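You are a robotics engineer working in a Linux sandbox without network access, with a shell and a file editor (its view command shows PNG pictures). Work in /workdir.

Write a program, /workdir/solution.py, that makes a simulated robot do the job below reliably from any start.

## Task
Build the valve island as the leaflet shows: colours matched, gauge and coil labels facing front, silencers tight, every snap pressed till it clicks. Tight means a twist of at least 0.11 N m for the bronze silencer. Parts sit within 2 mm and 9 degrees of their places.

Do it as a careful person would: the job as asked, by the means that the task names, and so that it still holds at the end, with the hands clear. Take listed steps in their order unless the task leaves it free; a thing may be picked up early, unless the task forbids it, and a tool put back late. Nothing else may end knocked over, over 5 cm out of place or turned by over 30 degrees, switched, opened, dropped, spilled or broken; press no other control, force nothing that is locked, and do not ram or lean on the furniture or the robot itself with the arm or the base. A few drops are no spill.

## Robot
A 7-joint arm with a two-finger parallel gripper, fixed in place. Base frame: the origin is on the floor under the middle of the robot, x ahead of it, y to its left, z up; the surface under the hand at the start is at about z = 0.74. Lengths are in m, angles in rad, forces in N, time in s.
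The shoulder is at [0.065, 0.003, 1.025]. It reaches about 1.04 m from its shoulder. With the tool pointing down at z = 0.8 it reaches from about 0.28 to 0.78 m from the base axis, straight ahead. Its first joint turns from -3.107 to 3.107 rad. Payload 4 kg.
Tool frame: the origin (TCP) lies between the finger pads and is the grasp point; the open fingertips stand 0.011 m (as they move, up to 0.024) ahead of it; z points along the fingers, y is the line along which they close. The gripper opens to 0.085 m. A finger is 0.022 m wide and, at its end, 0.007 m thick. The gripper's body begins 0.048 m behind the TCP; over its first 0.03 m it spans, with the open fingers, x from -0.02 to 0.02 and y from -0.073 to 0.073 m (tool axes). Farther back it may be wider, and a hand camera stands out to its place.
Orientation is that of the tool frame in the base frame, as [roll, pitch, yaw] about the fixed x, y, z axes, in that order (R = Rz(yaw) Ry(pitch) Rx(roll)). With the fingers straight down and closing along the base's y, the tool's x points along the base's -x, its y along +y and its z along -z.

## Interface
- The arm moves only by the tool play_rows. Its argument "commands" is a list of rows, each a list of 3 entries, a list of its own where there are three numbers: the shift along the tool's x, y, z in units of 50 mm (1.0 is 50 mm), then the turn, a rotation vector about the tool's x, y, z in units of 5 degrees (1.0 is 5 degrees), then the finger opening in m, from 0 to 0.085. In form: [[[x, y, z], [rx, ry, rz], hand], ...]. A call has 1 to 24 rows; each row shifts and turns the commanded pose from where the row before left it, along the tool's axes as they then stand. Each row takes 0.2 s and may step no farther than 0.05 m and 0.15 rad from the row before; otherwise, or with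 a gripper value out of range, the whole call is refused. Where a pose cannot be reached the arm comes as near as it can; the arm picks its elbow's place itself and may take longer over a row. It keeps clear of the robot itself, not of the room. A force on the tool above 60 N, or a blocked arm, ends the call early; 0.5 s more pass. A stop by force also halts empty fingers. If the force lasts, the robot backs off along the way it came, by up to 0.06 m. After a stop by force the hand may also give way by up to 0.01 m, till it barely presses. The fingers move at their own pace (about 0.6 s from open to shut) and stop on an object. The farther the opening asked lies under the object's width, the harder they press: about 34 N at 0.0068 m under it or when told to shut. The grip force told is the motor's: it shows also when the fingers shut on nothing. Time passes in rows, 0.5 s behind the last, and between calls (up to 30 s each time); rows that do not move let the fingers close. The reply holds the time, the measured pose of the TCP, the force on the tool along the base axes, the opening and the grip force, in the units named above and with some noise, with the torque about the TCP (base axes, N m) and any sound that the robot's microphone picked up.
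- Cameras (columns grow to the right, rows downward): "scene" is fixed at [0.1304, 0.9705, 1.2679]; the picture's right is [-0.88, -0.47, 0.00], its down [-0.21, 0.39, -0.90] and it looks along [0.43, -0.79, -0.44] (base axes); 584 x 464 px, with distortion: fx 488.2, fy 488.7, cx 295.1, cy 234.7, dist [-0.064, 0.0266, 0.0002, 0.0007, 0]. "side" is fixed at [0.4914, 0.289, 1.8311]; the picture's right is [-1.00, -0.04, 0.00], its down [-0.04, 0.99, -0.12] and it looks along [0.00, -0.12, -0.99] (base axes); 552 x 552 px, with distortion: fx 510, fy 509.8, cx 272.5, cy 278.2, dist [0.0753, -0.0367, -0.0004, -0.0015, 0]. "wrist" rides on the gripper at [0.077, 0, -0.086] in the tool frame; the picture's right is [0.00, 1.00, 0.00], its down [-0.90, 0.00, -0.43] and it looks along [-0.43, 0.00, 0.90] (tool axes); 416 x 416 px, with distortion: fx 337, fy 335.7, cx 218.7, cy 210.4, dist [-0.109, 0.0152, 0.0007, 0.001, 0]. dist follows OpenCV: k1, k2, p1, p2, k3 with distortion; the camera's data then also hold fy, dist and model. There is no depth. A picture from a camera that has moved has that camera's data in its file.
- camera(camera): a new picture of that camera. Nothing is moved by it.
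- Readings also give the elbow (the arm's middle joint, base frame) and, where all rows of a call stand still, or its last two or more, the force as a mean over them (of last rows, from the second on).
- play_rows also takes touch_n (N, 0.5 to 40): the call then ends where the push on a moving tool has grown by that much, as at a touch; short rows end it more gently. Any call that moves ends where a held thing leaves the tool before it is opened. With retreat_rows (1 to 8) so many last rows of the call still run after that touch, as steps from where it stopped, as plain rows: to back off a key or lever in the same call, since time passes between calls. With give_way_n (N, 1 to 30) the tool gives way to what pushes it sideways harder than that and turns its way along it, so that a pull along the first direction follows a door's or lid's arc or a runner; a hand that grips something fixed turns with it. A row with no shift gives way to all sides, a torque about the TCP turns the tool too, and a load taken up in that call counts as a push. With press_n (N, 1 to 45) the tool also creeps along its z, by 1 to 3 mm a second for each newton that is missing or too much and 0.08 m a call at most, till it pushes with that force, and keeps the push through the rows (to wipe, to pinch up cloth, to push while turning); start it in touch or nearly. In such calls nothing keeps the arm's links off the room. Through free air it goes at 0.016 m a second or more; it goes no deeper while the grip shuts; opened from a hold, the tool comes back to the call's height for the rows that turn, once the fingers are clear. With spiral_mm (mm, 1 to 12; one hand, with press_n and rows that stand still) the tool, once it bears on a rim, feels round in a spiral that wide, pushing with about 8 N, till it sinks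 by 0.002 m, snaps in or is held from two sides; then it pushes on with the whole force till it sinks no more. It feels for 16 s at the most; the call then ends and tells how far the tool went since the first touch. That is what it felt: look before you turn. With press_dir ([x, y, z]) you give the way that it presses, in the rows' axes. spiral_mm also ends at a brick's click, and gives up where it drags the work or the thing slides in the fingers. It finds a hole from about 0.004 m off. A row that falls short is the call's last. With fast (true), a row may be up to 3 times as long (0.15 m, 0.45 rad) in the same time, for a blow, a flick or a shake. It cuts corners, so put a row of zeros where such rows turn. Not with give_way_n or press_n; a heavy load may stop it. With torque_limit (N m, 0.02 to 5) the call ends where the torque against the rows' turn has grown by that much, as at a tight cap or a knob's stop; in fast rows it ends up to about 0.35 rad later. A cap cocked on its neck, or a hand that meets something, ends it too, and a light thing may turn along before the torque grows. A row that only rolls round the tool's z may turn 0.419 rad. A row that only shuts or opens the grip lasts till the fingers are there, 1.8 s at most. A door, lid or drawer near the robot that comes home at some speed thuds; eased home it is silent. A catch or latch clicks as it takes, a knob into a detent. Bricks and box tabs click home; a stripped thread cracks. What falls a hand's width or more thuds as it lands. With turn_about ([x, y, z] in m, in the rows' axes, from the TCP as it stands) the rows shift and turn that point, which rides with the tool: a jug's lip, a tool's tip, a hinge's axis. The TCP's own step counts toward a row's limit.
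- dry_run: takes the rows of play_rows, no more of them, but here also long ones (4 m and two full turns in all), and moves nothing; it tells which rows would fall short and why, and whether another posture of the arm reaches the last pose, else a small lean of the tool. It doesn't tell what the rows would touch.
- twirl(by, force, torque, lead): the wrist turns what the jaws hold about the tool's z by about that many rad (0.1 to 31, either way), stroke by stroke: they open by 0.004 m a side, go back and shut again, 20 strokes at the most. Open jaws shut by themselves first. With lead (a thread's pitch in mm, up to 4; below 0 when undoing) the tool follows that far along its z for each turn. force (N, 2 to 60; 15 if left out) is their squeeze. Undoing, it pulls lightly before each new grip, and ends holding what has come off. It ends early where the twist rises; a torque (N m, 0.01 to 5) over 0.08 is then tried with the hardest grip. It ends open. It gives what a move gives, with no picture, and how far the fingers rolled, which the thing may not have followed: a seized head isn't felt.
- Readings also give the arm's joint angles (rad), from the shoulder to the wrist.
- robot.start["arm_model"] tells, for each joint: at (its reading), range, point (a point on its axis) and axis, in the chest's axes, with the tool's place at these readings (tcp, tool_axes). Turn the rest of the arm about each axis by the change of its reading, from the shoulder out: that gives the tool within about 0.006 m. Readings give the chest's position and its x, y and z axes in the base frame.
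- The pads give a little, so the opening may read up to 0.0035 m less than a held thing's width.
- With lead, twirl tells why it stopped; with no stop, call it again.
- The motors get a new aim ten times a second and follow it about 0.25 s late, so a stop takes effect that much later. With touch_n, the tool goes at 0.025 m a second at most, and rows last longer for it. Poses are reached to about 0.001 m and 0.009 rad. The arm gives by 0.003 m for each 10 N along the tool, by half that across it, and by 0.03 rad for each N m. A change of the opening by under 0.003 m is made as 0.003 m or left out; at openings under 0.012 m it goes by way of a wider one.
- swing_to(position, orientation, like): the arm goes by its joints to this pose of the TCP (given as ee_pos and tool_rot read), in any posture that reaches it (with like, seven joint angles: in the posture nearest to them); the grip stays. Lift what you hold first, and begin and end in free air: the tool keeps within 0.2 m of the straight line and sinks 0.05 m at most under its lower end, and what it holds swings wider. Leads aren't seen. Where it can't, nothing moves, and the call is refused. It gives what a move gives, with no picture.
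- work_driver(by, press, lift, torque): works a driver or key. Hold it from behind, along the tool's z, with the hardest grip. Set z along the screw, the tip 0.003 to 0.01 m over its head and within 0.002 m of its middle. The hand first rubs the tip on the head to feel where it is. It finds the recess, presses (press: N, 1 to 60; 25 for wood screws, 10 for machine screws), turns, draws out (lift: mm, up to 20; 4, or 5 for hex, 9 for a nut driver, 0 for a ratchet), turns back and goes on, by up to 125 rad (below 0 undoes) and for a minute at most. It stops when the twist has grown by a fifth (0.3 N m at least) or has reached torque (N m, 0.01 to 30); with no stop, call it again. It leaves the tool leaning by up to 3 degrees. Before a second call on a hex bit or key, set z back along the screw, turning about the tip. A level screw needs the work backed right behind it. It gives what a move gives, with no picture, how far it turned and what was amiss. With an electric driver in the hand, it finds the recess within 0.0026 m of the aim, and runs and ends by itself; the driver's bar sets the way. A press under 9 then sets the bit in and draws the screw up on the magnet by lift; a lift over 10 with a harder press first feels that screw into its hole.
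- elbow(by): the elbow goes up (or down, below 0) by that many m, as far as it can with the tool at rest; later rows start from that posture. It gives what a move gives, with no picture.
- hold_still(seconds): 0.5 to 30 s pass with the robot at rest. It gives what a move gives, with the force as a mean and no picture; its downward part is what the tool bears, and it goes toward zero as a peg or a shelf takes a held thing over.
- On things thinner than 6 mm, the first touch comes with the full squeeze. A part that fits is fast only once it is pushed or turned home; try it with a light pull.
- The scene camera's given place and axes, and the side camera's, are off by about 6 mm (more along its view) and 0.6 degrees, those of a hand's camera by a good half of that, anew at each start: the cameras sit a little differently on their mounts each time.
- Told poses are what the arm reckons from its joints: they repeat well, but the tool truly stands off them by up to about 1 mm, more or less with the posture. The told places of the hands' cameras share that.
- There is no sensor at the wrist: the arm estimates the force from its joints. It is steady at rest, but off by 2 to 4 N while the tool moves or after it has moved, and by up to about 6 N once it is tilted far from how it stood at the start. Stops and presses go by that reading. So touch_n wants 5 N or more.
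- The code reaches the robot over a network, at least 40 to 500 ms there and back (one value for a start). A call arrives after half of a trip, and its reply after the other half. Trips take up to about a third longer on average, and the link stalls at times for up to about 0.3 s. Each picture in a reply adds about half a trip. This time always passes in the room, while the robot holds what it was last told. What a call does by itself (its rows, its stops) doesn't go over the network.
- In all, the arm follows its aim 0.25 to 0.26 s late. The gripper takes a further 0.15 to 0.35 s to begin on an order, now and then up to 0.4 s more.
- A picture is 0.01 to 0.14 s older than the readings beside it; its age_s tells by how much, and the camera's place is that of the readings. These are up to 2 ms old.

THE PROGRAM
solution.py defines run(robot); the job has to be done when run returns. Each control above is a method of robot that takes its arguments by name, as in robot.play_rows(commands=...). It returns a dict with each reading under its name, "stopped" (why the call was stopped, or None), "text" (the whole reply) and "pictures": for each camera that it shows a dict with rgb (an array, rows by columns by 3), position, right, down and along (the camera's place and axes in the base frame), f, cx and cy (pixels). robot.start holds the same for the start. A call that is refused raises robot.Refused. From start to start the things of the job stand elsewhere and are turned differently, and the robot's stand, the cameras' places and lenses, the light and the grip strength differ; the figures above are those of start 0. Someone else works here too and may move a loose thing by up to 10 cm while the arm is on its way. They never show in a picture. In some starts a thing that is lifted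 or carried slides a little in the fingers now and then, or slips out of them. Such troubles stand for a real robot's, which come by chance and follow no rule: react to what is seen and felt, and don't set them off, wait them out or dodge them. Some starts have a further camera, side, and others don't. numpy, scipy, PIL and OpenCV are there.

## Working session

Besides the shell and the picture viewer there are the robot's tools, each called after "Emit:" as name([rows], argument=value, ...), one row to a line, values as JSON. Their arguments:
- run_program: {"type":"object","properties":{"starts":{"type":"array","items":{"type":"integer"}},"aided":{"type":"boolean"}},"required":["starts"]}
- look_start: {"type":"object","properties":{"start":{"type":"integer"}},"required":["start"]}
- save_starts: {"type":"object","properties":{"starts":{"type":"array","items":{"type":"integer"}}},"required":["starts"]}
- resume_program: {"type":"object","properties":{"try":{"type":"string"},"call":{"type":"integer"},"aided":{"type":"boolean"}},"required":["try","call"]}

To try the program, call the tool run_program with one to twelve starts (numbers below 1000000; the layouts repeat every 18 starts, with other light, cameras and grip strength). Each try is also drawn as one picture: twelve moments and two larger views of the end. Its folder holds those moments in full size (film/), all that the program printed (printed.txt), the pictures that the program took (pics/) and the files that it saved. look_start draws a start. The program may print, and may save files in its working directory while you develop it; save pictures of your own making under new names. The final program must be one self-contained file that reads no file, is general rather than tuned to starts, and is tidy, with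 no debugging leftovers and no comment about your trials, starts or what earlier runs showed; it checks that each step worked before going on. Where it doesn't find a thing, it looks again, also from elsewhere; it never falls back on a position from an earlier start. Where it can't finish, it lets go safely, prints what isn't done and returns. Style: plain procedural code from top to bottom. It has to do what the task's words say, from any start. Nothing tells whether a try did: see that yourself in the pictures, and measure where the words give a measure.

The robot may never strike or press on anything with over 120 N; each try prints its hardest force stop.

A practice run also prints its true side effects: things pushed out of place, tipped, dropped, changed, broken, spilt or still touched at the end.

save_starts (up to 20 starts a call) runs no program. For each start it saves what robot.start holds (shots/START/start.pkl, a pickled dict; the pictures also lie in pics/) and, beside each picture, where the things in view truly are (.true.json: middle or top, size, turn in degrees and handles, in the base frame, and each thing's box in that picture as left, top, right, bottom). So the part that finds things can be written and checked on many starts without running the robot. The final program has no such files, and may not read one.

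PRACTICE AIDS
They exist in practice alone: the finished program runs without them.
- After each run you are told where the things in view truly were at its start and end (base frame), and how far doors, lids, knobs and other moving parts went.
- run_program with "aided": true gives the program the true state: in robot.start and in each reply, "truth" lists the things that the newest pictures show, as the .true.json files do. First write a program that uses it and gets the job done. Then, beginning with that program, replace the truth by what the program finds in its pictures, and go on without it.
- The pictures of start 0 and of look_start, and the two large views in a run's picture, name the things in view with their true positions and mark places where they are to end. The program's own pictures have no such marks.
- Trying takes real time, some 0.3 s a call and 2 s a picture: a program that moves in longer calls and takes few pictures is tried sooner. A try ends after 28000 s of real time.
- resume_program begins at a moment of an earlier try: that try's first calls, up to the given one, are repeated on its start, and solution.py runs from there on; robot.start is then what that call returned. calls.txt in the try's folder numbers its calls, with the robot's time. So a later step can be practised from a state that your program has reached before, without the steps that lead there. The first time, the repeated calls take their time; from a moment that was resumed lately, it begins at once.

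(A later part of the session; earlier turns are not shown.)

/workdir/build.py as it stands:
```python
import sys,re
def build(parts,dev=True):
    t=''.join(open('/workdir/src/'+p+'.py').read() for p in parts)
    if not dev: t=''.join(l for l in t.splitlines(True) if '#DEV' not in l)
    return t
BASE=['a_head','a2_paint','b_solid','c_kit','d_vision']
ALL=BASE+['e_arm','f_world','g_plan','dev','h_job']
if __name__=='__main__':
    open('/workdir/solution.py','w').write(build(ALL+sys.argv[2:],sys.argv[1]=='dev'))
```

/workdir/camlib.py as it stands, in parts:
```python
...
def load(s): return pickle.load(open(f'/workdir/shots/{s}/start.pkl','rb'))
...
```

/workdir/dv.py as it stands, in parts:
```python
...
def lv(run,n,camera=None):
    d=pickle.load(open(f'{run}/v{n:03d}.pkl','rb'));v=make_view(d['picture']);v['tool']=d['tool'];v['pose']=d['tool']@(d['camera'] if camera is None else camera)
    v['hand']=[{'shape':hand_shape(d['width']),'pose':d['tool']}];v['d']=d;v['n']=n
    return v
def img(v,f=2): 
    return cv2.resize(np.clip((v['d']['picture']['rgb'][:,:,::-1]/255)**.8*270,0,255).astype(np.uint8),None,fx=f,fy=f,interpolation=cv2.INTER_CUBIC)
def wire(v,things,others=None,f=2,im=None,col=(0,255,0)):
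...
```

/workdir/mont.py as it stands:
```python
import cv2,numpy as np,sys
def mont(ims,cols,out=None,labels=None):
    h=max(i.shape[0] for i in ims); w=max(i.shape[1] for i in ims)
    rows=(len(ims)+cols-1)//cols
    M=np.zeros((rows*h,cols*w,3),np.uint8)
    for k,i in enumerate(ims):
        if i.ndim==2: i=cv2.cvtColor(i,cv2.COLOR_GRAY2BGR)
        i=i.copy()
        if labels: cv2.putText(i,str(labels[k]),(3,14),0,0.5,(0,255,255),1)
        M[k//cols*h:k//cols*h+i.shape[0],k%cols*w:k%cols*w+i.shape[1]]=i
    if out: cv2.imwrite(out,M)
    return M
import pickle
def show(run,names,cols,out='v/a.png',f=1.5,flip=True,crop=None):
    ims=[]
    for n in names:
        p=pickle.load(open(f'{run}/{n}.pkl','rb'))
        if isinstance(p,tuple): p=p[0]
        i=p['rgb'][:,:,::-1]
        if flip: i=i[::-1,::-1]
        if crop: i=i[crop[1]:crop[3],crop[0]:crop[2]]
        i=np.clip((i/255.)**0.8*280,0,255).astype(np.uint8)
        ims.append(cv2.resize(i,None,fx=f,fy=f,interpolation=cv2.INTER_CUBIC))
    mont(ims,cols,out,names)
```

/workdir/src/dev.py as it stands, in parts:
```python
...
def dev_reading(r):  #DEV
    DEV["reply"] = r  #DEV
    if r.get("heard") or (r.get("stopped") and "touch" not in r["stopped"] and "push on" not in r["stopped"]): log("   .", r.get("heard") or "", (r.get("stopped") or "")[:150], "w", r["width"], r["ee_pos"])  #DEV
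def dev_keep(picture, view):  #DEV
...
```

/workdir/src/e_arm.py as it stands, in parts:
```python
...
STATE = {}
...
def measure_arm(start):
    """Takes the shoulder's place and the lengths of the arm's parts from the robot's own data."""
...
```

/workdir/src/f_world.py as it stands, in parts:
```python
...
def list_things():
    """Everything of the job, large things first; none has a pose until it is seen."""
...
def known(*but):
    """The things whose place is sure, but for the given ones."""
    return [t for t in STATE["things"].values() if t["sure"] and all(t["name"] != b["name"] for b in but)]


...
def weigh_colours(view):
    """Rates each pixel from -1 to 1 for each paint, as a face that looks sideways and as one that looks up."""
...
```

Emit:
run_program(starts=[2], aided=true)

```text
start 2: the program crashed; ended at 1290 s after 702 calls; force stops 0; side effects: none; picture: runs/010_start2/film.png
truly, at the start (base frame, m): black solenoid coil middle [0.59, 0.394, 0.754], turned -66.0 degrees; black solenoid coil middle [0.473, 0.343, 0.754], turned -90.0 degrees; black solenoid coil middle [0.54, -0.048, 0.754], turned -101.0 degrees; black solenoid coil middle [0.455, -0.129, 0.754], turned -107.0 degrees; red clamp valve middle [0.809, 0.389, 0.769], turned -105.0 degrees; red coil cap middle [0.717, 0.207, 0.747], turned 91.0 degrees; yellow clamp valve middle [0.665, 0.34, 0.769], turned -99.0 degrees; yellow coil cap middle [0.569, 0.121, 0.747], turned -82.0 degrees; green clamp valve middle [0.645, -0.135, 0.754], turned -172.0 degrees; green coil cap middle [0.479, -0.264, 0.747], turned 91.0 degrees; blue clamp valve middle [0.759, -0.208, 0.769], turned -119.0 degrees; blue coil cap middle [0.712, -0.039, 0.747],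 turned 62.0 degrees; black blanking plate middle [0.652, -0.321, 0.748], turned -161.0 degrees; bronze silencer middle [0.765, 0.33, 0.78], turned -90.0 degrees; bronze silencer middle [0.765, 0.27, 0.78], turned -90.0 degrees; pressure gauge middle [0.765, -0.13, 0.781], turned -90.0 degrees
truly, at the end (base frame, m): black solenoid coil middle [0.616, 0.192, 0.808], turned -90.0 degrees; black solenoid coil middle [0.616, 0.008, 0.808], turned -89.0 degrees; black solenoid coil middle [0.616, 0.146, 0.808], turned -90.0 degrees; black solenoid coil middle [0.616, 0.1, 0.808], turned -91.0 degrees; red clamp valve middle [0.635, 0.192, 0.8], turned -90.0 degrees; red coil cap middle [0.621, 0.192, 0.829], turned 91.0 degrees; yellow clamp valve middle [0.635, 0.146, 0.8], turned -90.0 degrees; yellow coil cap middle [0.621, 0.146, 0.829], turned -79.0 degrees; green clamp valve middle [0.635, 0.1, 0.8], turned -90.0 degrees; green coil cap middle [0.621, 0.1, 0.829], turned 135.0 degrees; blue clamp valve middle [0.635, 0.008, 0.8], turned -90.0 degrees; blue coil cap middle [0.621, 0.008, 0.829], turned 61.0 degrees; black blanking plate middle [0.635, 0.054, 0.779], turned -90.0 degrees; bronze silencer middle [0.613, 0.246, 0.787], turned -131.0 degrees; bronze silencer middle [0.659, 0.246, 0.787], turned -97.0 degrees; pressure gauge middle [0.657, -0.046, 0.787], turned -90.0 degrees
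Traceback (most recent call last):
  File "solution.py", line 1504, in run
    travel(raised(STATE["tool"], 0.05))
    ~~~~~~^^^^^^^^^^^^^^^^^^^^^^^^^^^^^
  File "solution.py", line 1044, in travel
    raise Trouble(f"the arm did not get there ({reply['stopped']})")
<run_path>.Trouble: the arm did not get there (None)
```

```bash
cd /workdir; wc -l solution.py runs/010_start2/log.txt; cut -c1-210 runs/010_start2/log.txt | sed -n 1,150p
```

```text
  1506 solution.py
   327 runs/010_start2/log.txt
  1833 total
[56s v11] cal 5 [ 0.0017 -0.0013  0.0018 -0.0027  0.0047 -0.0071] [0.6349 0.0996 0.7403] [  0.0001   0.0002 -90.0095] 0.18690206737053927
[56s v11]   found silencer 2 [0.7654 0.2698 0.7806] up [0. 0. 1.] yaw 3 e/c/s 0.70 0.95 1.00
[56s v11]   found silencer 1 [0.7655 0.3297 0.7805] up [ 0. -0.  1.] yaw 1 e/c/s 0.82 0.96 1.00
[56s v11]   found red valve [0.8098 0.3885 0.7698] up [-0.  0.  1.] yaw -105 e/c/s 0.92 0.80 1.00
[56s v11]   found red cap [0.7171 0.2072 0.7464] up [ 0. -0.  1.] yaw 0 e/c/s 0.92 0.98 1.00
[56s v11]   found yellow valve [0.6656 0.3402 0.7698] up [-0.  0.  1.] yaw -99 e/c/s 0.82 0.91 1.00
[56s v11]   found yellow cap [0.5694 0.1209 0.7464] up [-0. -0.  1.] yaw 0 e/c/s 0.78 0.96 1.00
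[56s v11]   found green valve [ 0.6455 -0.1343  0.7542] up [ 1. -0. -0.] yaw -2 e/c/s 0.54 0.90 0.93
[56s v11]   found green cap [ 0.4776 -0.2634  0.7464] up [ 0. -0.  1.] yaw 0 e/c/s 0.85 0.91 1.00
[56s v11]   found blue valve [ 0.7583 -0.2081  0.7698] up [ 0. -0.  1.] yaw -119 e/c/s 0.76 0.91 1.00
[56s v11]   found blue cap [ 0.7125 -0.0392  0.7464] up [ 0. -0.  1.] yaw 1 e/c/s 0.87 1.10 1.00
[56s v11]   found blanking plate [ 0.6517 -0.3203  0.7488] up [ 0. -0.  1.] yaw -161 e/c/s 0.81 0.85 1.00
[56s v11]   found coil 4 [ 0.5395 -0.0489  0.7543] up [-0. -0.  1.] yaw -101 e/c/s 0.92 0.93 1.00
[56s v11]   found coil 3 [ 0.4549 -0.129   0.7544] up [0. 0. 1.] yaw -107 e/c/s 0.92 0.94 1.00
[56s v11]   found gauge [ 0.7641 -0.13    0.7812] up [0. 0. 1.] yaw -90 e/c/s 0.71 0.72 1.00
[56s v11]   found coil 2 [0.5906 0.3941 0.7544] up [0. 0. 1.] yaw -65 e/c/s 0.82 0.90 1.00
[56s v11]   found coil 1 [0.4736 0.3428 0.7543] up [-0.  0.  1.] yaw -91 e/c/s 0.95 0.95 1.00
[56s v11]   found holder 2 [ 0.7648 -0.1002  0.7523] up [-0.  0.  1.] yaw -90 e/c/s 0.83 0.74 0.85
[56s v11]   found holder 1 [0.7651 0.2998 0.7523] up [-0. -0.  1.] yaw 90 e/c/s 0.79 0.82 0.76
[56s v11]   found fitting [0.7337 0.0546 0.7496] up [-0.  1.  0.] yaw 85 e/c/s 0.65 0.72 1.00
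[56s v11] == blanking plate
[56s v11]   plan blanking plate [ 0.6517 -0.3203  0.7488] cost 0.1 w28 tip [ 0. -0.  3.] h-71 l-0 o40 -> home h-0 l-0 o40
[73s v12]   label [np.float32(0.74551266), np.float32(0.39201114)]
[73s v12]   plan blanking plate [ 0.652  -0.3205  0.7488] cost 0.1 w28 tip [ 0. -0.  3.] h-71 l0 o40 -> home h-0 l-0 o40
[78s v12]     down [ 0.  -0.1 -0.5] F [3. 0. 2.] w 40.4 0.0  
[80s v12]     shut [ 0.  -0.1 -0.4] F [ 3. -0.  2.] w 28.0 36.8  
[86s v13]   grip 0.93 [-0.4  0.3  3.3] [0.  0.4 0. ] w 0.028
[86s v13]   aim 0.76 [-0.0919  0.0665 -0.0021]
[93s v13]     before [-0.3 -0.5 12.1] F [3. 1. 3.] w 28.0 36.8  
[94s v13]    .  stopped in row 5: the force on the tool changed by as much as was asked; the commanded pose now lies on the row's line, as far along as the tool got w 0.028 [0.6348, 0.0536, 0.8009]
[94s v13]     touch [-0.1 -0.1  4.1] F [0. 0. 5.] w 28.0 37.0  stop
[96s v13]     press 19.599999999999998 [ 0.3 -0.   3.9] F [-5. -1. 20.] w 28.0 36.1  
[98s v13]    . snap  w 0.028 [0.6349, 0.0538, 0.7995]
[98s v13]     press 28 [-0.   0.1  2.7] F [-7. -2. 28.] w 28.0 36.5  
[99s v13]     eased  F [ 2. -0.  1.] w 28.0 37.1  
[105s v14]   check e/c/s 0.96 0.86 1.00 [-0.5 -0.1 -0.5] [ 0.1 -0.8 -0.1]
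[105s v14] == red valve
[105s v14]   plan red valve [0.8098 0.3885 0.7698] cost 9.2 w28 tip [ 0. 14. 13.] h-15 l45 o35 -> (array([0.48, 0.23, 0.74]), array([0., 0., 1.])) h90 l45 o40
[113s v15]   plan red valve [0.8086 0.3883 0.7698] cost 8.6 w28 tip [ 0. 12. 15.] h-15 l45 o37 -> (array([0.48, 0.23, 0.74]), array([0., 0., 1.])) h90 l45 o40
[120s v15]     down [-0.5  0.3 -0.4] F [ 5. -0.  4.] w 37.2 0.0  
[122s v15]     shut [-0.7  0.5 -0.4] F [ 4. -0.  4.] w 28.0 39.1  
[122s v15]   detour
[130s v16]   grip 0.79 [-1.9  0.4  1.9] [ 0.1  4.2 -0.1] w 0.028
[136s v16]    .  stopped in row 5: the force on the tool changed by as much as was asked; the commanded pose now lies on the row's line, as far along as the tool got w 0.028 [0.4847, 0.2189, 0.7762]
[136s v16]     set down [ 0.8 -0.9  4.7] F [-1. -0.  2.] w 28.0 38.9  stop
[137s v16]     eased  F [-1.  0.  1.] w 28.0 38.5  
[139s v16]   plan red valve [0.4839 0.2252 0.7698] cost 0.3 w28 tip [ 0.  8. 10.] h90 l-0 o40 -> home h-0 l-0 o40
[144s v17]   plan red valve [0.485  0.2227 0.7698] cost 0.2 w28 tip [ 0.  8. 10.] h90 l0 o40 -> home h-0 l-0 o40
[150s v17]     down [-0.   0.3 -0.4] F [ 2. -1.  4.] w 40.4 0.0  
[151s v17]     shut [-0.   0.2 -0.2] F [ 2. -1.  4.] w 28.0 38.6  
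[158s v18]   grip 0.74 [-0.5  0.2  0.7] [-0.2  0.4  0.1] w 0.028
[158s v18]   aim 0.76 [ 0.3476 -0.3418  0.0001]
[162s v18]     before [-0.  -0.2 12.7] F [ 2.  1. -0.] w 28.0 38.3  
[164s v18]    .  stopped in row 6: the force on the tool changed by as much as was asked; the commanded pose now lies on the row's line, as far along as the tool got w 0.028 [0.6434, 0.1914, 0.8056]
[164s v18]     touch [-0.   0.1  1.6] F [ 2. -1.  4.] w 28.0 38.2  stop
[165s v18]     press 19.599999999999998 [-0.   0.2  1.3] F [-3. -3. 19.] w 28.0 39.0  
[167s v18]    . snap  w 0.028 [0.6429, 0.1916, 0.804]
[167s v18]     press 28 [-0.5  0.3  0. ] F [-8. -5. 26.] w 28.0 38.7  
[168s v18]     eased  F [-0. -0.  0.] w 28.0 39.1  
[174s v19]   check e/c/s 0.88 0.76 1.00 [-0.5 -0.2 -0.5] [-0.2 -0.6 -0.1]
[174s v19] == yellow valve
[174s v19]   plan yellow valve [0.6656 0.3402 0.7698] cost 1.1 w64 tip [0. 0. 5.] h81 l0 o76 -> home h90 l0 o76
[179s v20]   plan yellow valve [0.6653 0.3401 0.7698] cost 0.8 w64 tip [0. 0. 5.] h81 l-0 o76 -> home h90 l0 o76
[185s v20]     down [-0.3 -0.7 -0.4] F [ 2. -1.  2.] w 76.4 0.1  
[186s v20]     shut [-0.4 -0.6  0.5] F [ 3. -0.  1.] w 64.0 40.0  
[191s v21]   grip 0.61 [-0.7  0.5  0.2] [ 0.2  0.5 -0.1] w 0.064
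[191s v21]   aim 0.9 [-0.0234 -0.2435 -0.0009]
[196s v21]     before [-0.2  0.2 13. ] F [0. 1. 3.] w 64.0 40.3  
[197s v21]    .  stopped in row 6: the force on the tool changed by as much as was asked; the commanded pose now lies on the row's line, as far along as the tool got w 0.064 [0.6347, 0.145, 0.7952]
[197s v21]     touch [-0.2  0.3  1.4] F [ 4. -0.  6.] w 64.0 40.4  stop
[199s v21]     press 19.599999999999998 [0.4 0.7 1.4] F [ 1. -1. 18.] w 64.0 40.9  
[201s v21]     press 28 [0.4 0.7 1.2] F [-3. -2. 27.] w 64.0 40.3  
[202s v21]     eased  F [5. 0. 2.] w 64.0 40.7  
[208s v22]   check e/c/s 0.90 0.85 1.00 [-0.1  0.   1.5] [-0.6 -0.1 -0.2]
[217s v22]    .  stopped in row 13: the force on the tool changed by as much as was asked; the commanded pose now lies on the row's line, as far along as the tool got w 0.0 [0.642, 0.1453, 0.834]
[219s v22]     fingertips 20 [ 0.9 -0.   1. ] F [-1. -2. 19.] w 0.0 32.5  
[221s v22]     fingertips 32 [0.7 0.1 0.7] F [-6. -3. 32.] w 0.0 33.0  
[222s v22]    . snap  w 0.0 [0.6425, 0.1457, 0.8325]
[222s v22]     fingertips 44 [-0.4  0.1 -0. ] F [-13.  -5.  45.] w 0.0 33.1  
[228s v23]   check e/c/s 0.65 0.77 1.00 [ 0.  -0.5  0. ] [ 0.4 -0.2 -0.1]
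[228s v23] == green valve
[228s v23]   plan green valve [ 0.6455 -0.1343  0.7542] cost 11.5 w64 tip [-6.  0. 14.] h10 l-0 o76 -> (array([ 0.57, -0.16,  0.75]), array([1., 0., 0.])) h-90 l0 o76
[234s v24]   plan green valve [ 0.6451 -0.1349  0.7542] cost 11.5 w64 tip [-6.  0. 14.] h10 l-0 o76 -> (array([ 0.57, -0.16,  0.75]), array([1., 0., 0.])) h-90 l0 o76
[243s v24]     down [-1.3 -0.7  0.1] F [2. 3. 4.] w 76.0 0.1  
[244s v24]     shut [-0.5  0.4  0.2] F [2. 2. 4.] w 64.0 41.8  
[251s v25]   grip 0.63 [-0.3  0.5  1.2] [0.  0.4 0.2] w 0.064
[257s v25]     set down [-0.1  0.1  0.4] F [1. 0. 7.] w 64.0 42.0  
[258s v25]     eased  F [ 2. -0.  1.] w 64.0 41.5  
[260s v25]   plan green valve [ 0.5675 -0.1848  0.7542] cost 7.2 w64 tip [-1.  0. 11.] h90 l60 o76 -> home h-90 l-30 o76
[260s v25]   detour
[273s v26]   plan green valve [ 0.5678 -0.1856  0.7542] cost 6.7 w64 tip [-1.  0. 11.] h91 l60 o76 -> home h-90 l-30 o76
[281s v26]     down [0.1 0.1 0.3] F [-2.  1.  3.] w 76.4 0.0  
[282s v26]     shut [0.2 0.  0.6] F [-1.  1.  4.] w 64.0 40.1  
[293s v27]   grip 0.68 [ 0.6  0.  -1.6] [-0.  -1.9  0.4] w 0.064
[293s v27]   aim 0.88 [-0.5343  0.2022 -0.0013]
[300s v27]     before [ 0.   0.5 12.7] F [ 1. -0.  2.] w 64.0 39.5  
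[302s v27]    .  stopped in row 6: the force on the tool changed by as much as was asked; the commanded pose now lies on the row's line, as far along as the tool got w 0.064 [0.6345, 0.0916, 0.7987]
[302s v27]     touch [ 0.1 -0.1  1.4] F [ 1. -0.  3.] w 64.0 39.5  stop
[303s v27]     press 19.599999999999998 [ 0.5 -0.1  1.1] F [-4. -2. 18.] w 64.0 40.3  
[305s v27]    . snap  w 0.064 [0.6348, 0.0914, 0.7976]
[305s v27]     press 28 [ 0.4 -0.3  0.3] F [-6. -2. 26.] w 64.0 39.8  
[306s v27]     eased  F [1. 0. 1.] w 64.0 39.5  
[312s v28]   check e/c/s 0.83 0.76 1.00 [-0.3  0.5 -0.3] [-0.5 -0.2  0. ]
[312s v28] == blue valve
[312s v28]   plan blue valve [ 0.7583 -0.2081  0.7698] cost 2.0 w28 tip [ 0. 17. 21.] h-29 l15 o40 -> home h-0 l15 o40
[317s v29]   plan blue valve [ 0.7582 -0.2085  0.7698] cost 1.6 w28 tip [ 0. 18. 15.] h-29 l15 o40 -> home h-0 l15 o37
[322s v29]     down [-0.7  0.6 -0.2] F [ 4. -1.  4.] w 40.4 0.0  
[324s v29]     shut [-0.7  0.4  0.3] F [ 3. -0.  3.] w 28.0 41.9  
[330s v30]   grip 0.85 [-0.4  0.2  0.2] [0.1 0.4 0.1] w 0.028
[330s v30]   aim 0.65 [-0.4203  0.349   0.0001]
[334s v30]     before [ 0.1  0.1 13. ] F [ 3. -1.  4.] w 28.0 41.2  
[335s v30]    .  stopped in row 6: the force on the tool changed by as much as was asked; the commanded pose now lies on the row's line, as far along as the tool got w 0.028 [0.646, 0.0078, 0.8102]
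[335s v30]     touch [ 0.2 -0.2  1.2] F [4. 0. 7.] w 28.0 42.1  stop
[337s v30]     press 19.599999999999998 [ 0.7 -0.1  1.1] F [ 0. -1. 19.] w 28.0 41.9  
[339s v30]    . snap  w 0.028 [0.6462, 0.0077, 0.8089]
[339s v30]     press 28 [ 0.4 -0.3 -0.1] F [-3. -2. 23.] w 28.0 42.1  
[340s v30]     eased  F [ 6. -2.  1.] w 28.0 41.3  
[346s v31]   check e/c/s 0.84 0.87 1.00 [-0.2  0.  -0.1] [ 0.1 -0.1 -0.3]
[346s v31] == coil on the red valve
[346s v31]   plan coil 2 [0.5909 0.3944 0.7543] cost 0.5 w24 tip [ 0. -0. 13.] h24 l0 o36 -> home h-0 l-0 o36
[351s v32]   plan coil 2 [0.5906 0.3939 0.7543] cost 0.4 w24 tip [ 0. -0. 13.] h24 l-0 o36 -> home h-0 l-0 o36
[356s v32]     down [-0.3 -0.   0.6] F [ 6. -0.  4.] w 36.4 0.1  
[358s v32]     shut [-0.3  0.1  0.7] F [ 6. -0.  4.] w 24.0 37.1  
[363s v33]   grip 0.61 [-1.1  0.2  1. ] [-0.  -0.2  0.1] w 0.024
[363s v33]   aim 0.89 [-0.1594 -0.0634  0.0002]
[366s v33]     before [ 0.2 -0.2 39.3] F [ 4. -0.  3.] w 24.0 37.6  
[370s v33]     touch [-0.   0.  -0.2] F [ 4. -2.  6.] w 24.0 37.5  
[372s v33]     press 5.6 [ 0.1  0.  -0.2] F [ 4. -2.  6.] w 24.0 37.5  
[373s v33]     press 8 [-0.   0.1 -0.2] F [ 4. -2.  7.] w 24.0 37.1  
[374s v33]     eased  F [ 4. -1.  2.] w 24.0 37.2  
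[381s v34]   check e/c/s 0.78 0.57 0.85 [-0.8 -0.6 -0.7] [ 0.2 -1.   0.5]
[381s v34] == coil on the yellow valve
[381s v34]   plan coil 4 [ 0.5391 -0.049   0.7543] cost 1.2 w24 tip [ 0. -0. 13.] h-10 l-0 o36 -> home h-0 l-0 o33
[385s v35]   plan coil 4 [ 0.5392 -0.0487  0.7543] cost 1.2 w24 tip [ 0. -0. 13.] h-11 l-0 o36 -> home h-0 l-0 o33
[390s v35]     down [-0.1 -0.1 -0.9] F [2. 0. 4.] w 35.6 0.1  
[391s v35]     shut [ 0.  -0.1 -0.6] F [ 2. -0.  4.] w 24.0 39.5  
[397s v36]   grip 0.67 [-0.3  0.2  0.8] [-0.1 -0.5  0.1] w 0.024
[397s v36]   aim 0.71 [ 0.0195 -0.0746  0.0003]
[403s v36]     before [-0.1 -0.1 38.8] F [ 2. -3.  1.] w 24.0 38.9  
[406s v36]    .  stopped in row 14: the force on the tool changed by as much as was asked; the commanded pose now lies on the row's line, as far along as the tool got w 0.024 [0.6207, 0.1458, 0.831]
[406s v36]     touch [-0.3  0.2  0.1] F [ 3. -1.  3.] w 24.0 39.3  stop
[408s v36]     press 5.6 [-0.1  0.3  0.1] F [ 3. -1.  5.] w 24.0 39.6  
[410s v36]     press 8 [0.  0.3 0. ] F [ 2. -2.  8.] w 24.0 39.9  
[411s v36]     eased  F [ 3. -1.  2.] w 24.0 39.0  
[417s v37]   check e/c/s 0.72 0.51 0.83 [-0.8 -0.2 -0.7] [-0.2 -0.7  0. ]
[417s v37] == coil on the green valve
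[417s v37]   plan coil 3 [ 0.4547 -0.1301  0.7543] cost 1.2 w24 tip [ 0. -0. 13.] h-17 l-0 o36 -> home h-0 l-0 o33
[421s v38]   plan coil 3 [ 0.4545 -0.1299  0.7543] cost 1.2 w24 tip [ 0. -0. 13.] h-17 l-0 o36 -> home h-0 l-0 o33
[426s v38]     down [-1.2  0.  -0.3] F [ 2. -1.  3.] w 36.4 0.1  
[428s v38]     shut [-0.6  0.9  0.1] F [ 3. -0.  3.] w 24.0 37.0  
```

View /workdir/runs/010_start2/film.png

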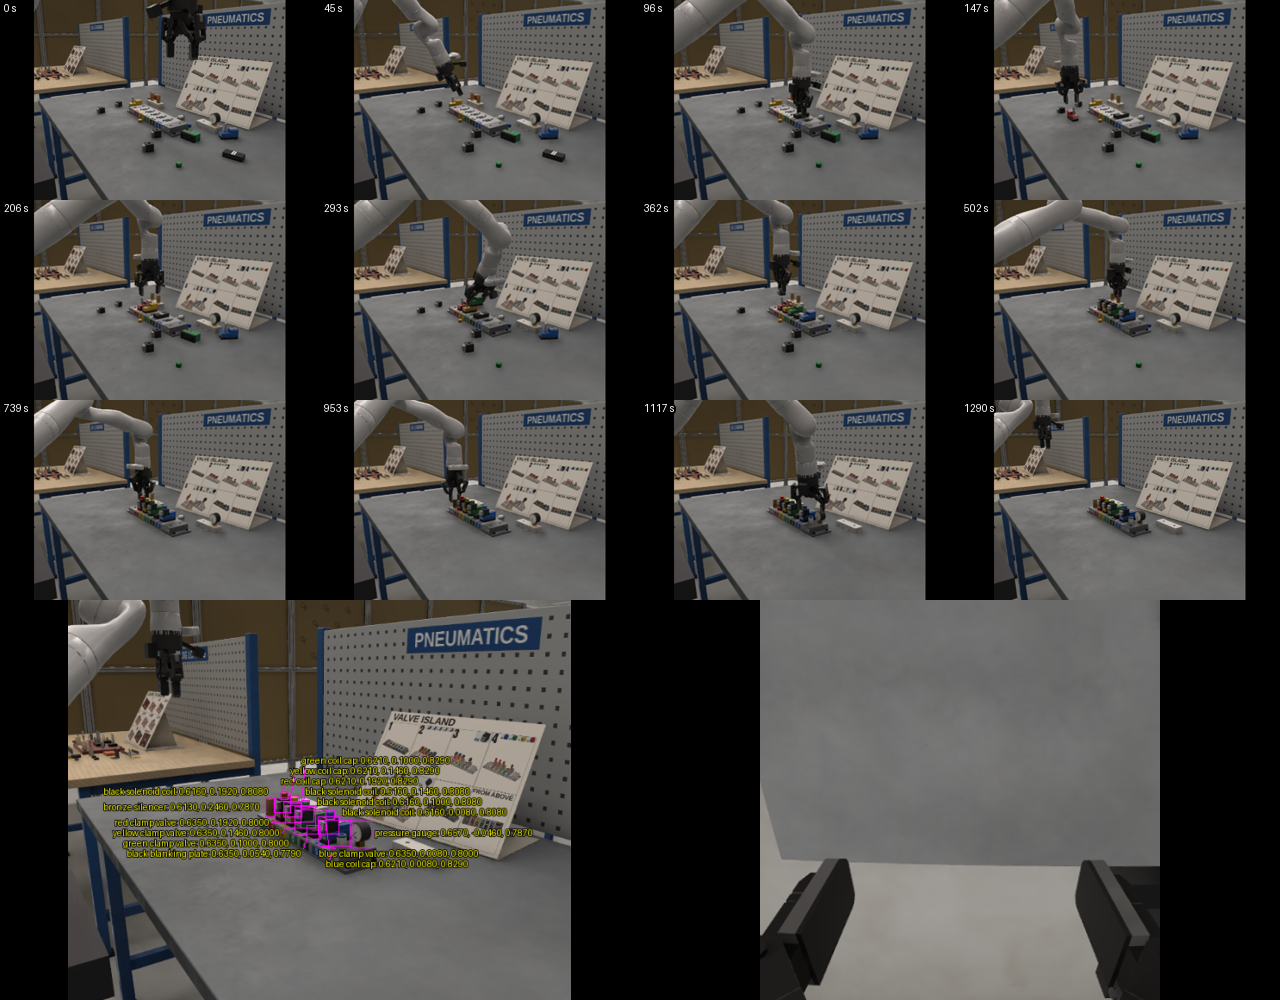

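```bash
cd /workdir && sed -i 's/"touch" not in r\["stopped"\] and "push on" not in r\["stopped"\]/"changed by as much as was asked" not in r["stopped"]/' src/dev.py; grep -v "changed by as much" runs/010_start2/log.txt | sed -n '158,400p' | grep -v "eased\|  down\| shut\|before\| aim" | cut -c1-250
```

```text
[476s v42]     touch [ 0.4 -0.  -0.3] F [ 3. -0.  5.] w 24.0 36.9  stop
[478s v42]     press 5.6 [ 0.5 -0.   0.3] F [ 3. -0.  4.] w 24.0 36.2  
[480s v42]     press 8 [ 0.7 -0.  -0.3] F [ 3. -0.  8.] w 24.0 36.5  
[487s v43]   check e/c/s 0.87 0.79 0.84 [-0.5 -0.4 -0.7] [ 0.2 -0.3  0.6]
[487s v43] == red cap
[487s v43]   plan red cap [0.7158 0.207  0.7464] cost 0.8 w17 tip [ 0. -0.  2.] h15 l0 o29 -> home h15 l-0 o26
[492s v44]   plan red cap [0.717  0.2071 0.7464] cost 0.8 w17 tip [ 0. -0.  2.] h14 l-0 o29 -> home h15 l-0 o26
[504s v45]   grip 0.82 [-0.7  0.2  0.9] [ 0.  -1.5  0. ] w 0.0168
[512s v45]     touch [ 0.5 -0.1  1.7] F [3. 2. 5.] w 16.8 39.8  stop
[514s v45]     press 12.6 [0.6 0.1 1.5] F [ 1.  2. 12.] w 16.8 40.1  
[516s v45]    . snap  w 0.0168 [0.6211, 0.1918, 0.8491]
[516s v45]     press 18 [0.  0.1 0.5] F [-2. -0. 18.] w 16.8 39.4  
[523s v46]   check e/c/s 0.89 1.01 1.00 [ 0.2 -0.2  0.5] [0.7 0.3 0.4]
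[523s v46] == yellow cap
[523s v46]   plan yellow cap [0.5684 0.121  0.7464] cost 0.8 w17 tip [ 0. -0.  2.] h-1 l0 o29 -> home h15 l-0 o26
[526s v47]   plan yellow cap [0.5694 0.121  0.7464] cost 0.8 w17 tip [ 0. -0.  2.] h0 l0 o29 -> home h15 l-0 o26
[540s v47] == green cap
[540s v47]   plan green cap [ 0.4785 -0.2636  0.7464] cost 0.8 w17 tip [ 0. -0.  2.] h-30 l0 o29 -> home h15 l-0 o26
[545s v48]   plan green cap [ 0.4785 -0.2638  0.7464] cost 0.8 w17 tip [ 0. -0.  2.] h-30 l-0 o29 -> home h15 l-0 o26
[558s v49]   grip 0.82 [-0.4  0.3  0.3] [ 0.  -0.4  0. ] w 0.0168
[565s v49]     touch [0.5 0.  1.5] F [ 3. -1.  3.] w 16.8 35.0  stop
[567s v49]    . snap  w 0.0168 [0.6206, 0.0996, 0.8483]
[567s v49]     press 12.6 [0.2 0.3 0.4] F [ 1. -0. 11.] w 16.8 34.9  
[574s v50]   check e/c/s 0.70 1.10 1.00 [0.3 0.1 0.4] [0.2 0.4 0.1]
[574s v50] == blue cap
[574s v50]   plan blue cap [ 0.7115 -0.0393  0.7464] cost 0.8 w17 tip [ 0. -0.  2.] h1 l0 o29 -> home h-0 l-0 o26
[578s v51]   plan blue cap [ 0.7124 -0.039   0.7464] cost 0.8 w17 tip [ 0. -0.  2.] h1 l0 o29 -> home h-0 l-0 o26
[591s v52]   grip 0.58 [-0.4  0.2  1. ] [ 0. -0. -0.] w 0.0168
[598s v52]     touch [ 0.6 -0.1  1.7] F [ 2. -2.  3.] w 16.8 34.5  stop
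[600s v52]    . snap  w 0.0168 [0.6199, 0.0077, 0.849]
[600s v52]     press 12.6 [0.2 0.2 0.4] F [-0. -2. 13.] w 16.8 34.6  
[607s v53]   check e/c/s 0.73 1.15 1.00 [ 0.3 -0.1  1. ] [ 0.2  0.1 -0.1]
[607s v53] == yellow cap
[607s v53]   plan yellow cap [0.5694 0.121  0.7464] cost 1.8 w17 tip [ 0. -0.  2.] h0 l0 o29 -> home h15 l-0 o26
[611s v54]   lost yellow cap [0.5694 0.121  0.7464] e/c/s 0.00 -1.03 1.00
[611s v54]   found yellow cap [0.5658 0.2139 0.7464] up [-0.  0.  1.] yaw 0 e/c/s 1.00 0.97 0.94
[611s v54]   plan yellow cap [0.5658 0.2139 0.7464] cost 1.6 w17 tip [ 0. -0.  2.] h15 l-0 o29 -> home h15 l-0 o26
[615s v55]   plan yellow cap [0.566  0.2141 0.7464] cost 1.5 w17 tip [ 0. -0.  2.] h14 l0 o29 -> home h15 l-0 o26
[628s v56]   grip 0.4 [-0.4  0.2  0.3] [ 0.  -1.6  0. ] w 0.0168
[632s v56]     touch [0.6 0.6 1.4] F [ 2. -2.  6.] w 16.8 39.8  
[634s v56]    . snap  w 0.0168 [0.6219, 0.1459, 0.8495]
[634s v56]     press 12.6 [0.6 0.1 0.4] F [-0. -3. 12.] w 16.8 40.0  
[641s v57]   check e/c/s 0.97 1.03 1.00 [-0.  -0.1  0.1] [ 0.3  0.4 -0.6]
[641s v57] == back silencer
[641s v57]   plan silencer 2 [0.7651 0.2695 0.7805] cost 0.5 w20 tip [ 0.  2. 20.] h17 l15 o32 -> home h15 l15 o32
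[645s v58]   plan silencer 2 [0.7652 0.2697 0.7805] cost 0.5 w20 tip [ 0.  2. 20.] h28 l15 o32 -> home h15 l15 o32
[657s v59]   grip 0.43 [-1.4  0.3  1.7] [ 0.1 -0.1  0. ] w 0.02
[662s v59]     touch [-0.   0.7  5.8] F [2. 0. 4.] w 20.0 35.8  stop
[663s v59]     press 4.199999999999999 [-0.   0.7  5.8] F [4. 2. 3.] w 20.0 35.9  
[665s v59]     press 6 [-0.   0.7  5.8] F [4. 2. 5.] w 20.0 36.4  
[673s v60]   check e/c/s 0.60 1.04 1.00 [-0.1 -0.7  3.9] [-1.1 -0.4 -0.4]
[739s v60]     twirl [-0.2 -0.1 -3.9] F [ 3. -4.  2.] w 29.2 0.0 {'fingers rolled': 15.533, 'strokes': 6} 
[791s v60]    .  the twist at the wrist rose to the torque asked for w 0.0296 [0.6586, 0.2456, 0.8187]
[791s v60]     twirl [-0.3 -0.  -5.2] F [ 2. -1.  3.] w 29.6 0.1 {'fingers rolled': 8.762, 'strokes': 5} stop
[796s v61]   check e/c/s 0.76 1.06 0.97 [ 0.2  2.  -2.1] [ 0.7 -0.7  1. ]
[796s v61] == front silencer
[796s v61]   plan silencer 1 [0.765  0.3294 0.7805] cost 0.9 w20 tip [ 0.  2. 20.] h30 l15 o32 -> home h-0 l15 o32
[803s v62]   plan silencer 1 [0.7652 0.3299 0.7805] cost 0.5 w20 tip [ 0.  2. 20.] h27 l15 o32 -> home h-0 l15 o32
[814s v63]   grip 0.45 [-1.8  0.3  1.9] [ 0.1 -0.3  0. ] w 0.02
[822s v63]     touch [0.4 0.4 5.6] F [ 5. -2.  5.] w 20.0 36.0  stop
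[824s v63]     press 4.199999999999999 [0.4 0.4 5.6] F [ 4. -2.  4.] w 20.0 36.0  
[826s v63]     press 6 [0.4 0.4 5.6] F [ 5. -2.  5.] w 20.0 36.1  
[833s v64]   check e/c/s 0.61 1.09 1.00 [-0.9  0.3  3. ] [ 0.5  1.3 -0.3]
[901s v64]     twirl [ 0.2  0.3 -1.6] F [ 3. -0.  4.] w 29.2 0.0 {'fingers rolled': 15.882, 'strokes': 6} 
[953s v64]    .  the twist at the wrist rose to the torque asked for w 0.0296 [0.6127, 0.2454, 0.8211]
[953s v64]     twirl [-0.2 -0.2 -2.8] F [ 4. -1.  2.] w 29.6 0.1 {'fingers rolled': 8.762, 'strokes': 5} stop
[957s v65]   check e/c/s 0.79 1.04 0.97 [ 0.2  2.  -2.1] [ 1.1 -0.5 -0.9]
[957s v65] == push-in fitting
[957s v65]   plan fitting [0.7336 0.0548 0.7496] cost 11.3 w18 tip [ 0.  6. 12.] h-6 l0 o30 -> (array([0.48, 0.22, 0.75]), array([ 0., -1.,  0.])) h90 l0 o30
[968s v66]   plan fitting [0.7339 0.0545 0.7496] cost 11.1 w18 tip [ 0.  6. 12.] h-6 l0 o30 -> (array([0.48, 0.22, 0.75]), array([ 0., -1.,  0.])) h90 l0 o30
[988s v67]   grip 0.49 [0.1 0.1 0.4] [ 0.  -1.3  0.1] w 0.0188
[993s v67]     set down [ 0.6 -0.3  0. ] F [2. 1. 7.] w 18.8 36.4  
[996s v67]   plan fitting [0.4839 0.2252 0.7496] cost 6.8 w18 tip [ 0.  0. 12.] h90 l-45 o30 -> home h45 l45 o30
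[1006s v68]   lost gauge [ 0.765  -0.1302  0.7812] e/c/s 0.15 -0.19 0.75
[1006s v68]   plan fitting [0.4823 0.2257 0.7496] cost 6.7 w18 tip [ 0.  0. 12.] h91 l-45 o30 -> home h45 l45 o30
[1026s v69]   grip 0.53 [-0.   0.3 -0.5] [ 0.1 -1.7  0.1] w 0.0184
[1034s v69]     touch [-0.1 -0.3 10.1] F [ 2. -1. -2.] w 18.4 39.6  stop
[1052s v69]     spiral [-0.8 -2.8  4.7] F [12.  4.  9.] w 18.8 40.0 {'the tool went since the first touch': [-0.0011, -0.0022, -0.0023]} 
[1054s v69]     press 16.799999999999997 [-0.9 -2.8  4.6] F [11.  3. 15.] w 18.8 40.2  
[1055s v69]     press 24 [-1.  -3.   4.4] F [ 9.  2. 23.] w 18.8 39.5  
[1063s v70]   check e/c/s 0.57 1.09 1.00 [-0.9 -0.4  7.2] [ 0.2 -0.  -0.4]
[1073s v70] TROUBLE push-in fitting it did not go fast
[1076s v70] == gauge
[1076s v70]   plan gauge [ 0.7641 -0.13    0.7812] cost 1.6 w24 tip [ 2.  0. 22.] h-90 l15 o36 -> home h-90 l15 o36
[1081s v71]   lost holder 2 [ 0.7648 -0.1     0.7523] e/c/s 0.86 0.29 1.00
[1081s v71]   found holder 2 [ 0.7648 -0.1     0.7523] up [ 0. -0.  1.] yaw 90 e/c/s 0.96 0.89 0.66
[1081s v71]   plan gauge [ 0.7646 -0.1299  0.7812] cost 1.3 w24 tip [ 2.  0. 22.] h-90 l15 o36 -> home h-90 l15 o36
[1092s v72]   grip 0.65 [ 0.1  0.2 -0.8] [ 0.1 -1.   0. ] w 0.024
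[1101s v72]     touch [-0.1  0.5  1.4] F [ 5. -1.  4.] w 24.0 36.0  stop
[1103s v72]     press 18.2 [0.1 0.5 0.9] F [ 0. -0. 18.] w 24.0 37.1  
[1104s v72]    . snap  w 0.024 [0.6568, -0.043, 0.8149]
[1104s v72]     press 26 [ 0.2  0.  -0.1] F [-3. -1. 25.] w 24.0 36.5  
[1112s v73]   check e/c/s 0.98 0.91 1.00 [-0.3  0.2  0.7] [ 0.2 -0.5  0.2]
[1112s v73] == push-in fitting
[1112s v73]   plan fitting [ 0.6109 -0.0464  0.7755] cost 1.2 w18 tip [0. 2. 6.] h30 l15 o30 -> home h30 l15 o30
[1118s v74]   lost fitting [ 0.6093 -0.0472  0.7755] e/c/s 0.49 0.95 1.00
[1170s v85]   detour
[1174s v85] TROUBLE push-in fitting the arm did not get there (None)
[1175s v85] == push-in fitting
[1226s v96]   detour
[1230s v96] TROUBLE push-in fitting the arm did not get there (None)
[1231s v96] == push-in fitting
[1283s v107]   detour
[1286s v107] TROUBLE push-in fitting the arm did not get there (None)
```

```bash
cd /workdir && cat >> dv.py <<'EOF'
def load_world(v):
    d=v['d']; STATE.update(things=list_things() if 'things' not in STATE else STATE['things'],bench=d['bench'],camera=d['camera'],held=None,tool=d['tool'],clicks=0,width=d['width'])
    if 'shoulder' not in STATE: measure_arm(pickle.load(open('/workdir/shots/0/start.pkl','rb')))
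    for k,(p,s,f,fa) in d['world'].items(): STATE['things'][k].update(pose=p,sure=s,fixed=f,fallen=fa)
    if d['held']:
        STATE['held']=STATE['things'][d['held'][0]]; STATE['held']['in_hand']=d['held'][1]
    weigh_colours(v); return v
def shot(run,n,f=1.5,wires=True,crop=None):
    v=load_world(lv(run,n)); th=known()
    if STATE['held']: th=th+[dict(STATE['held'],pose=v['tool']@STATE['held']['in_hand'])]
    im=wire(v,th,v['hand'],f=f) if wires else img(v,f)
    if crop: im=im[int(crop[1]*f):int(crop[3]*f),int(crop[0]*f):int(crop[2]*f)]
    return im
def shots(run,ns,cols=3,f=1.5,wires=True,crop=None,out='/workdir/v/a.png'):
    if isinstance(run,str) and '/' not in run: run='/workdir/runs/'+run
    mont([shot(run,n,f,wires,crop) for n in ns],cols,out,ns)
EOF
python - <<'EOF'
exec(open('/workdir/dv.py').read())
shots('010_start2',[67,68,69,70,73,74],3,1.5)
EOF
```

```text
(no output)
```

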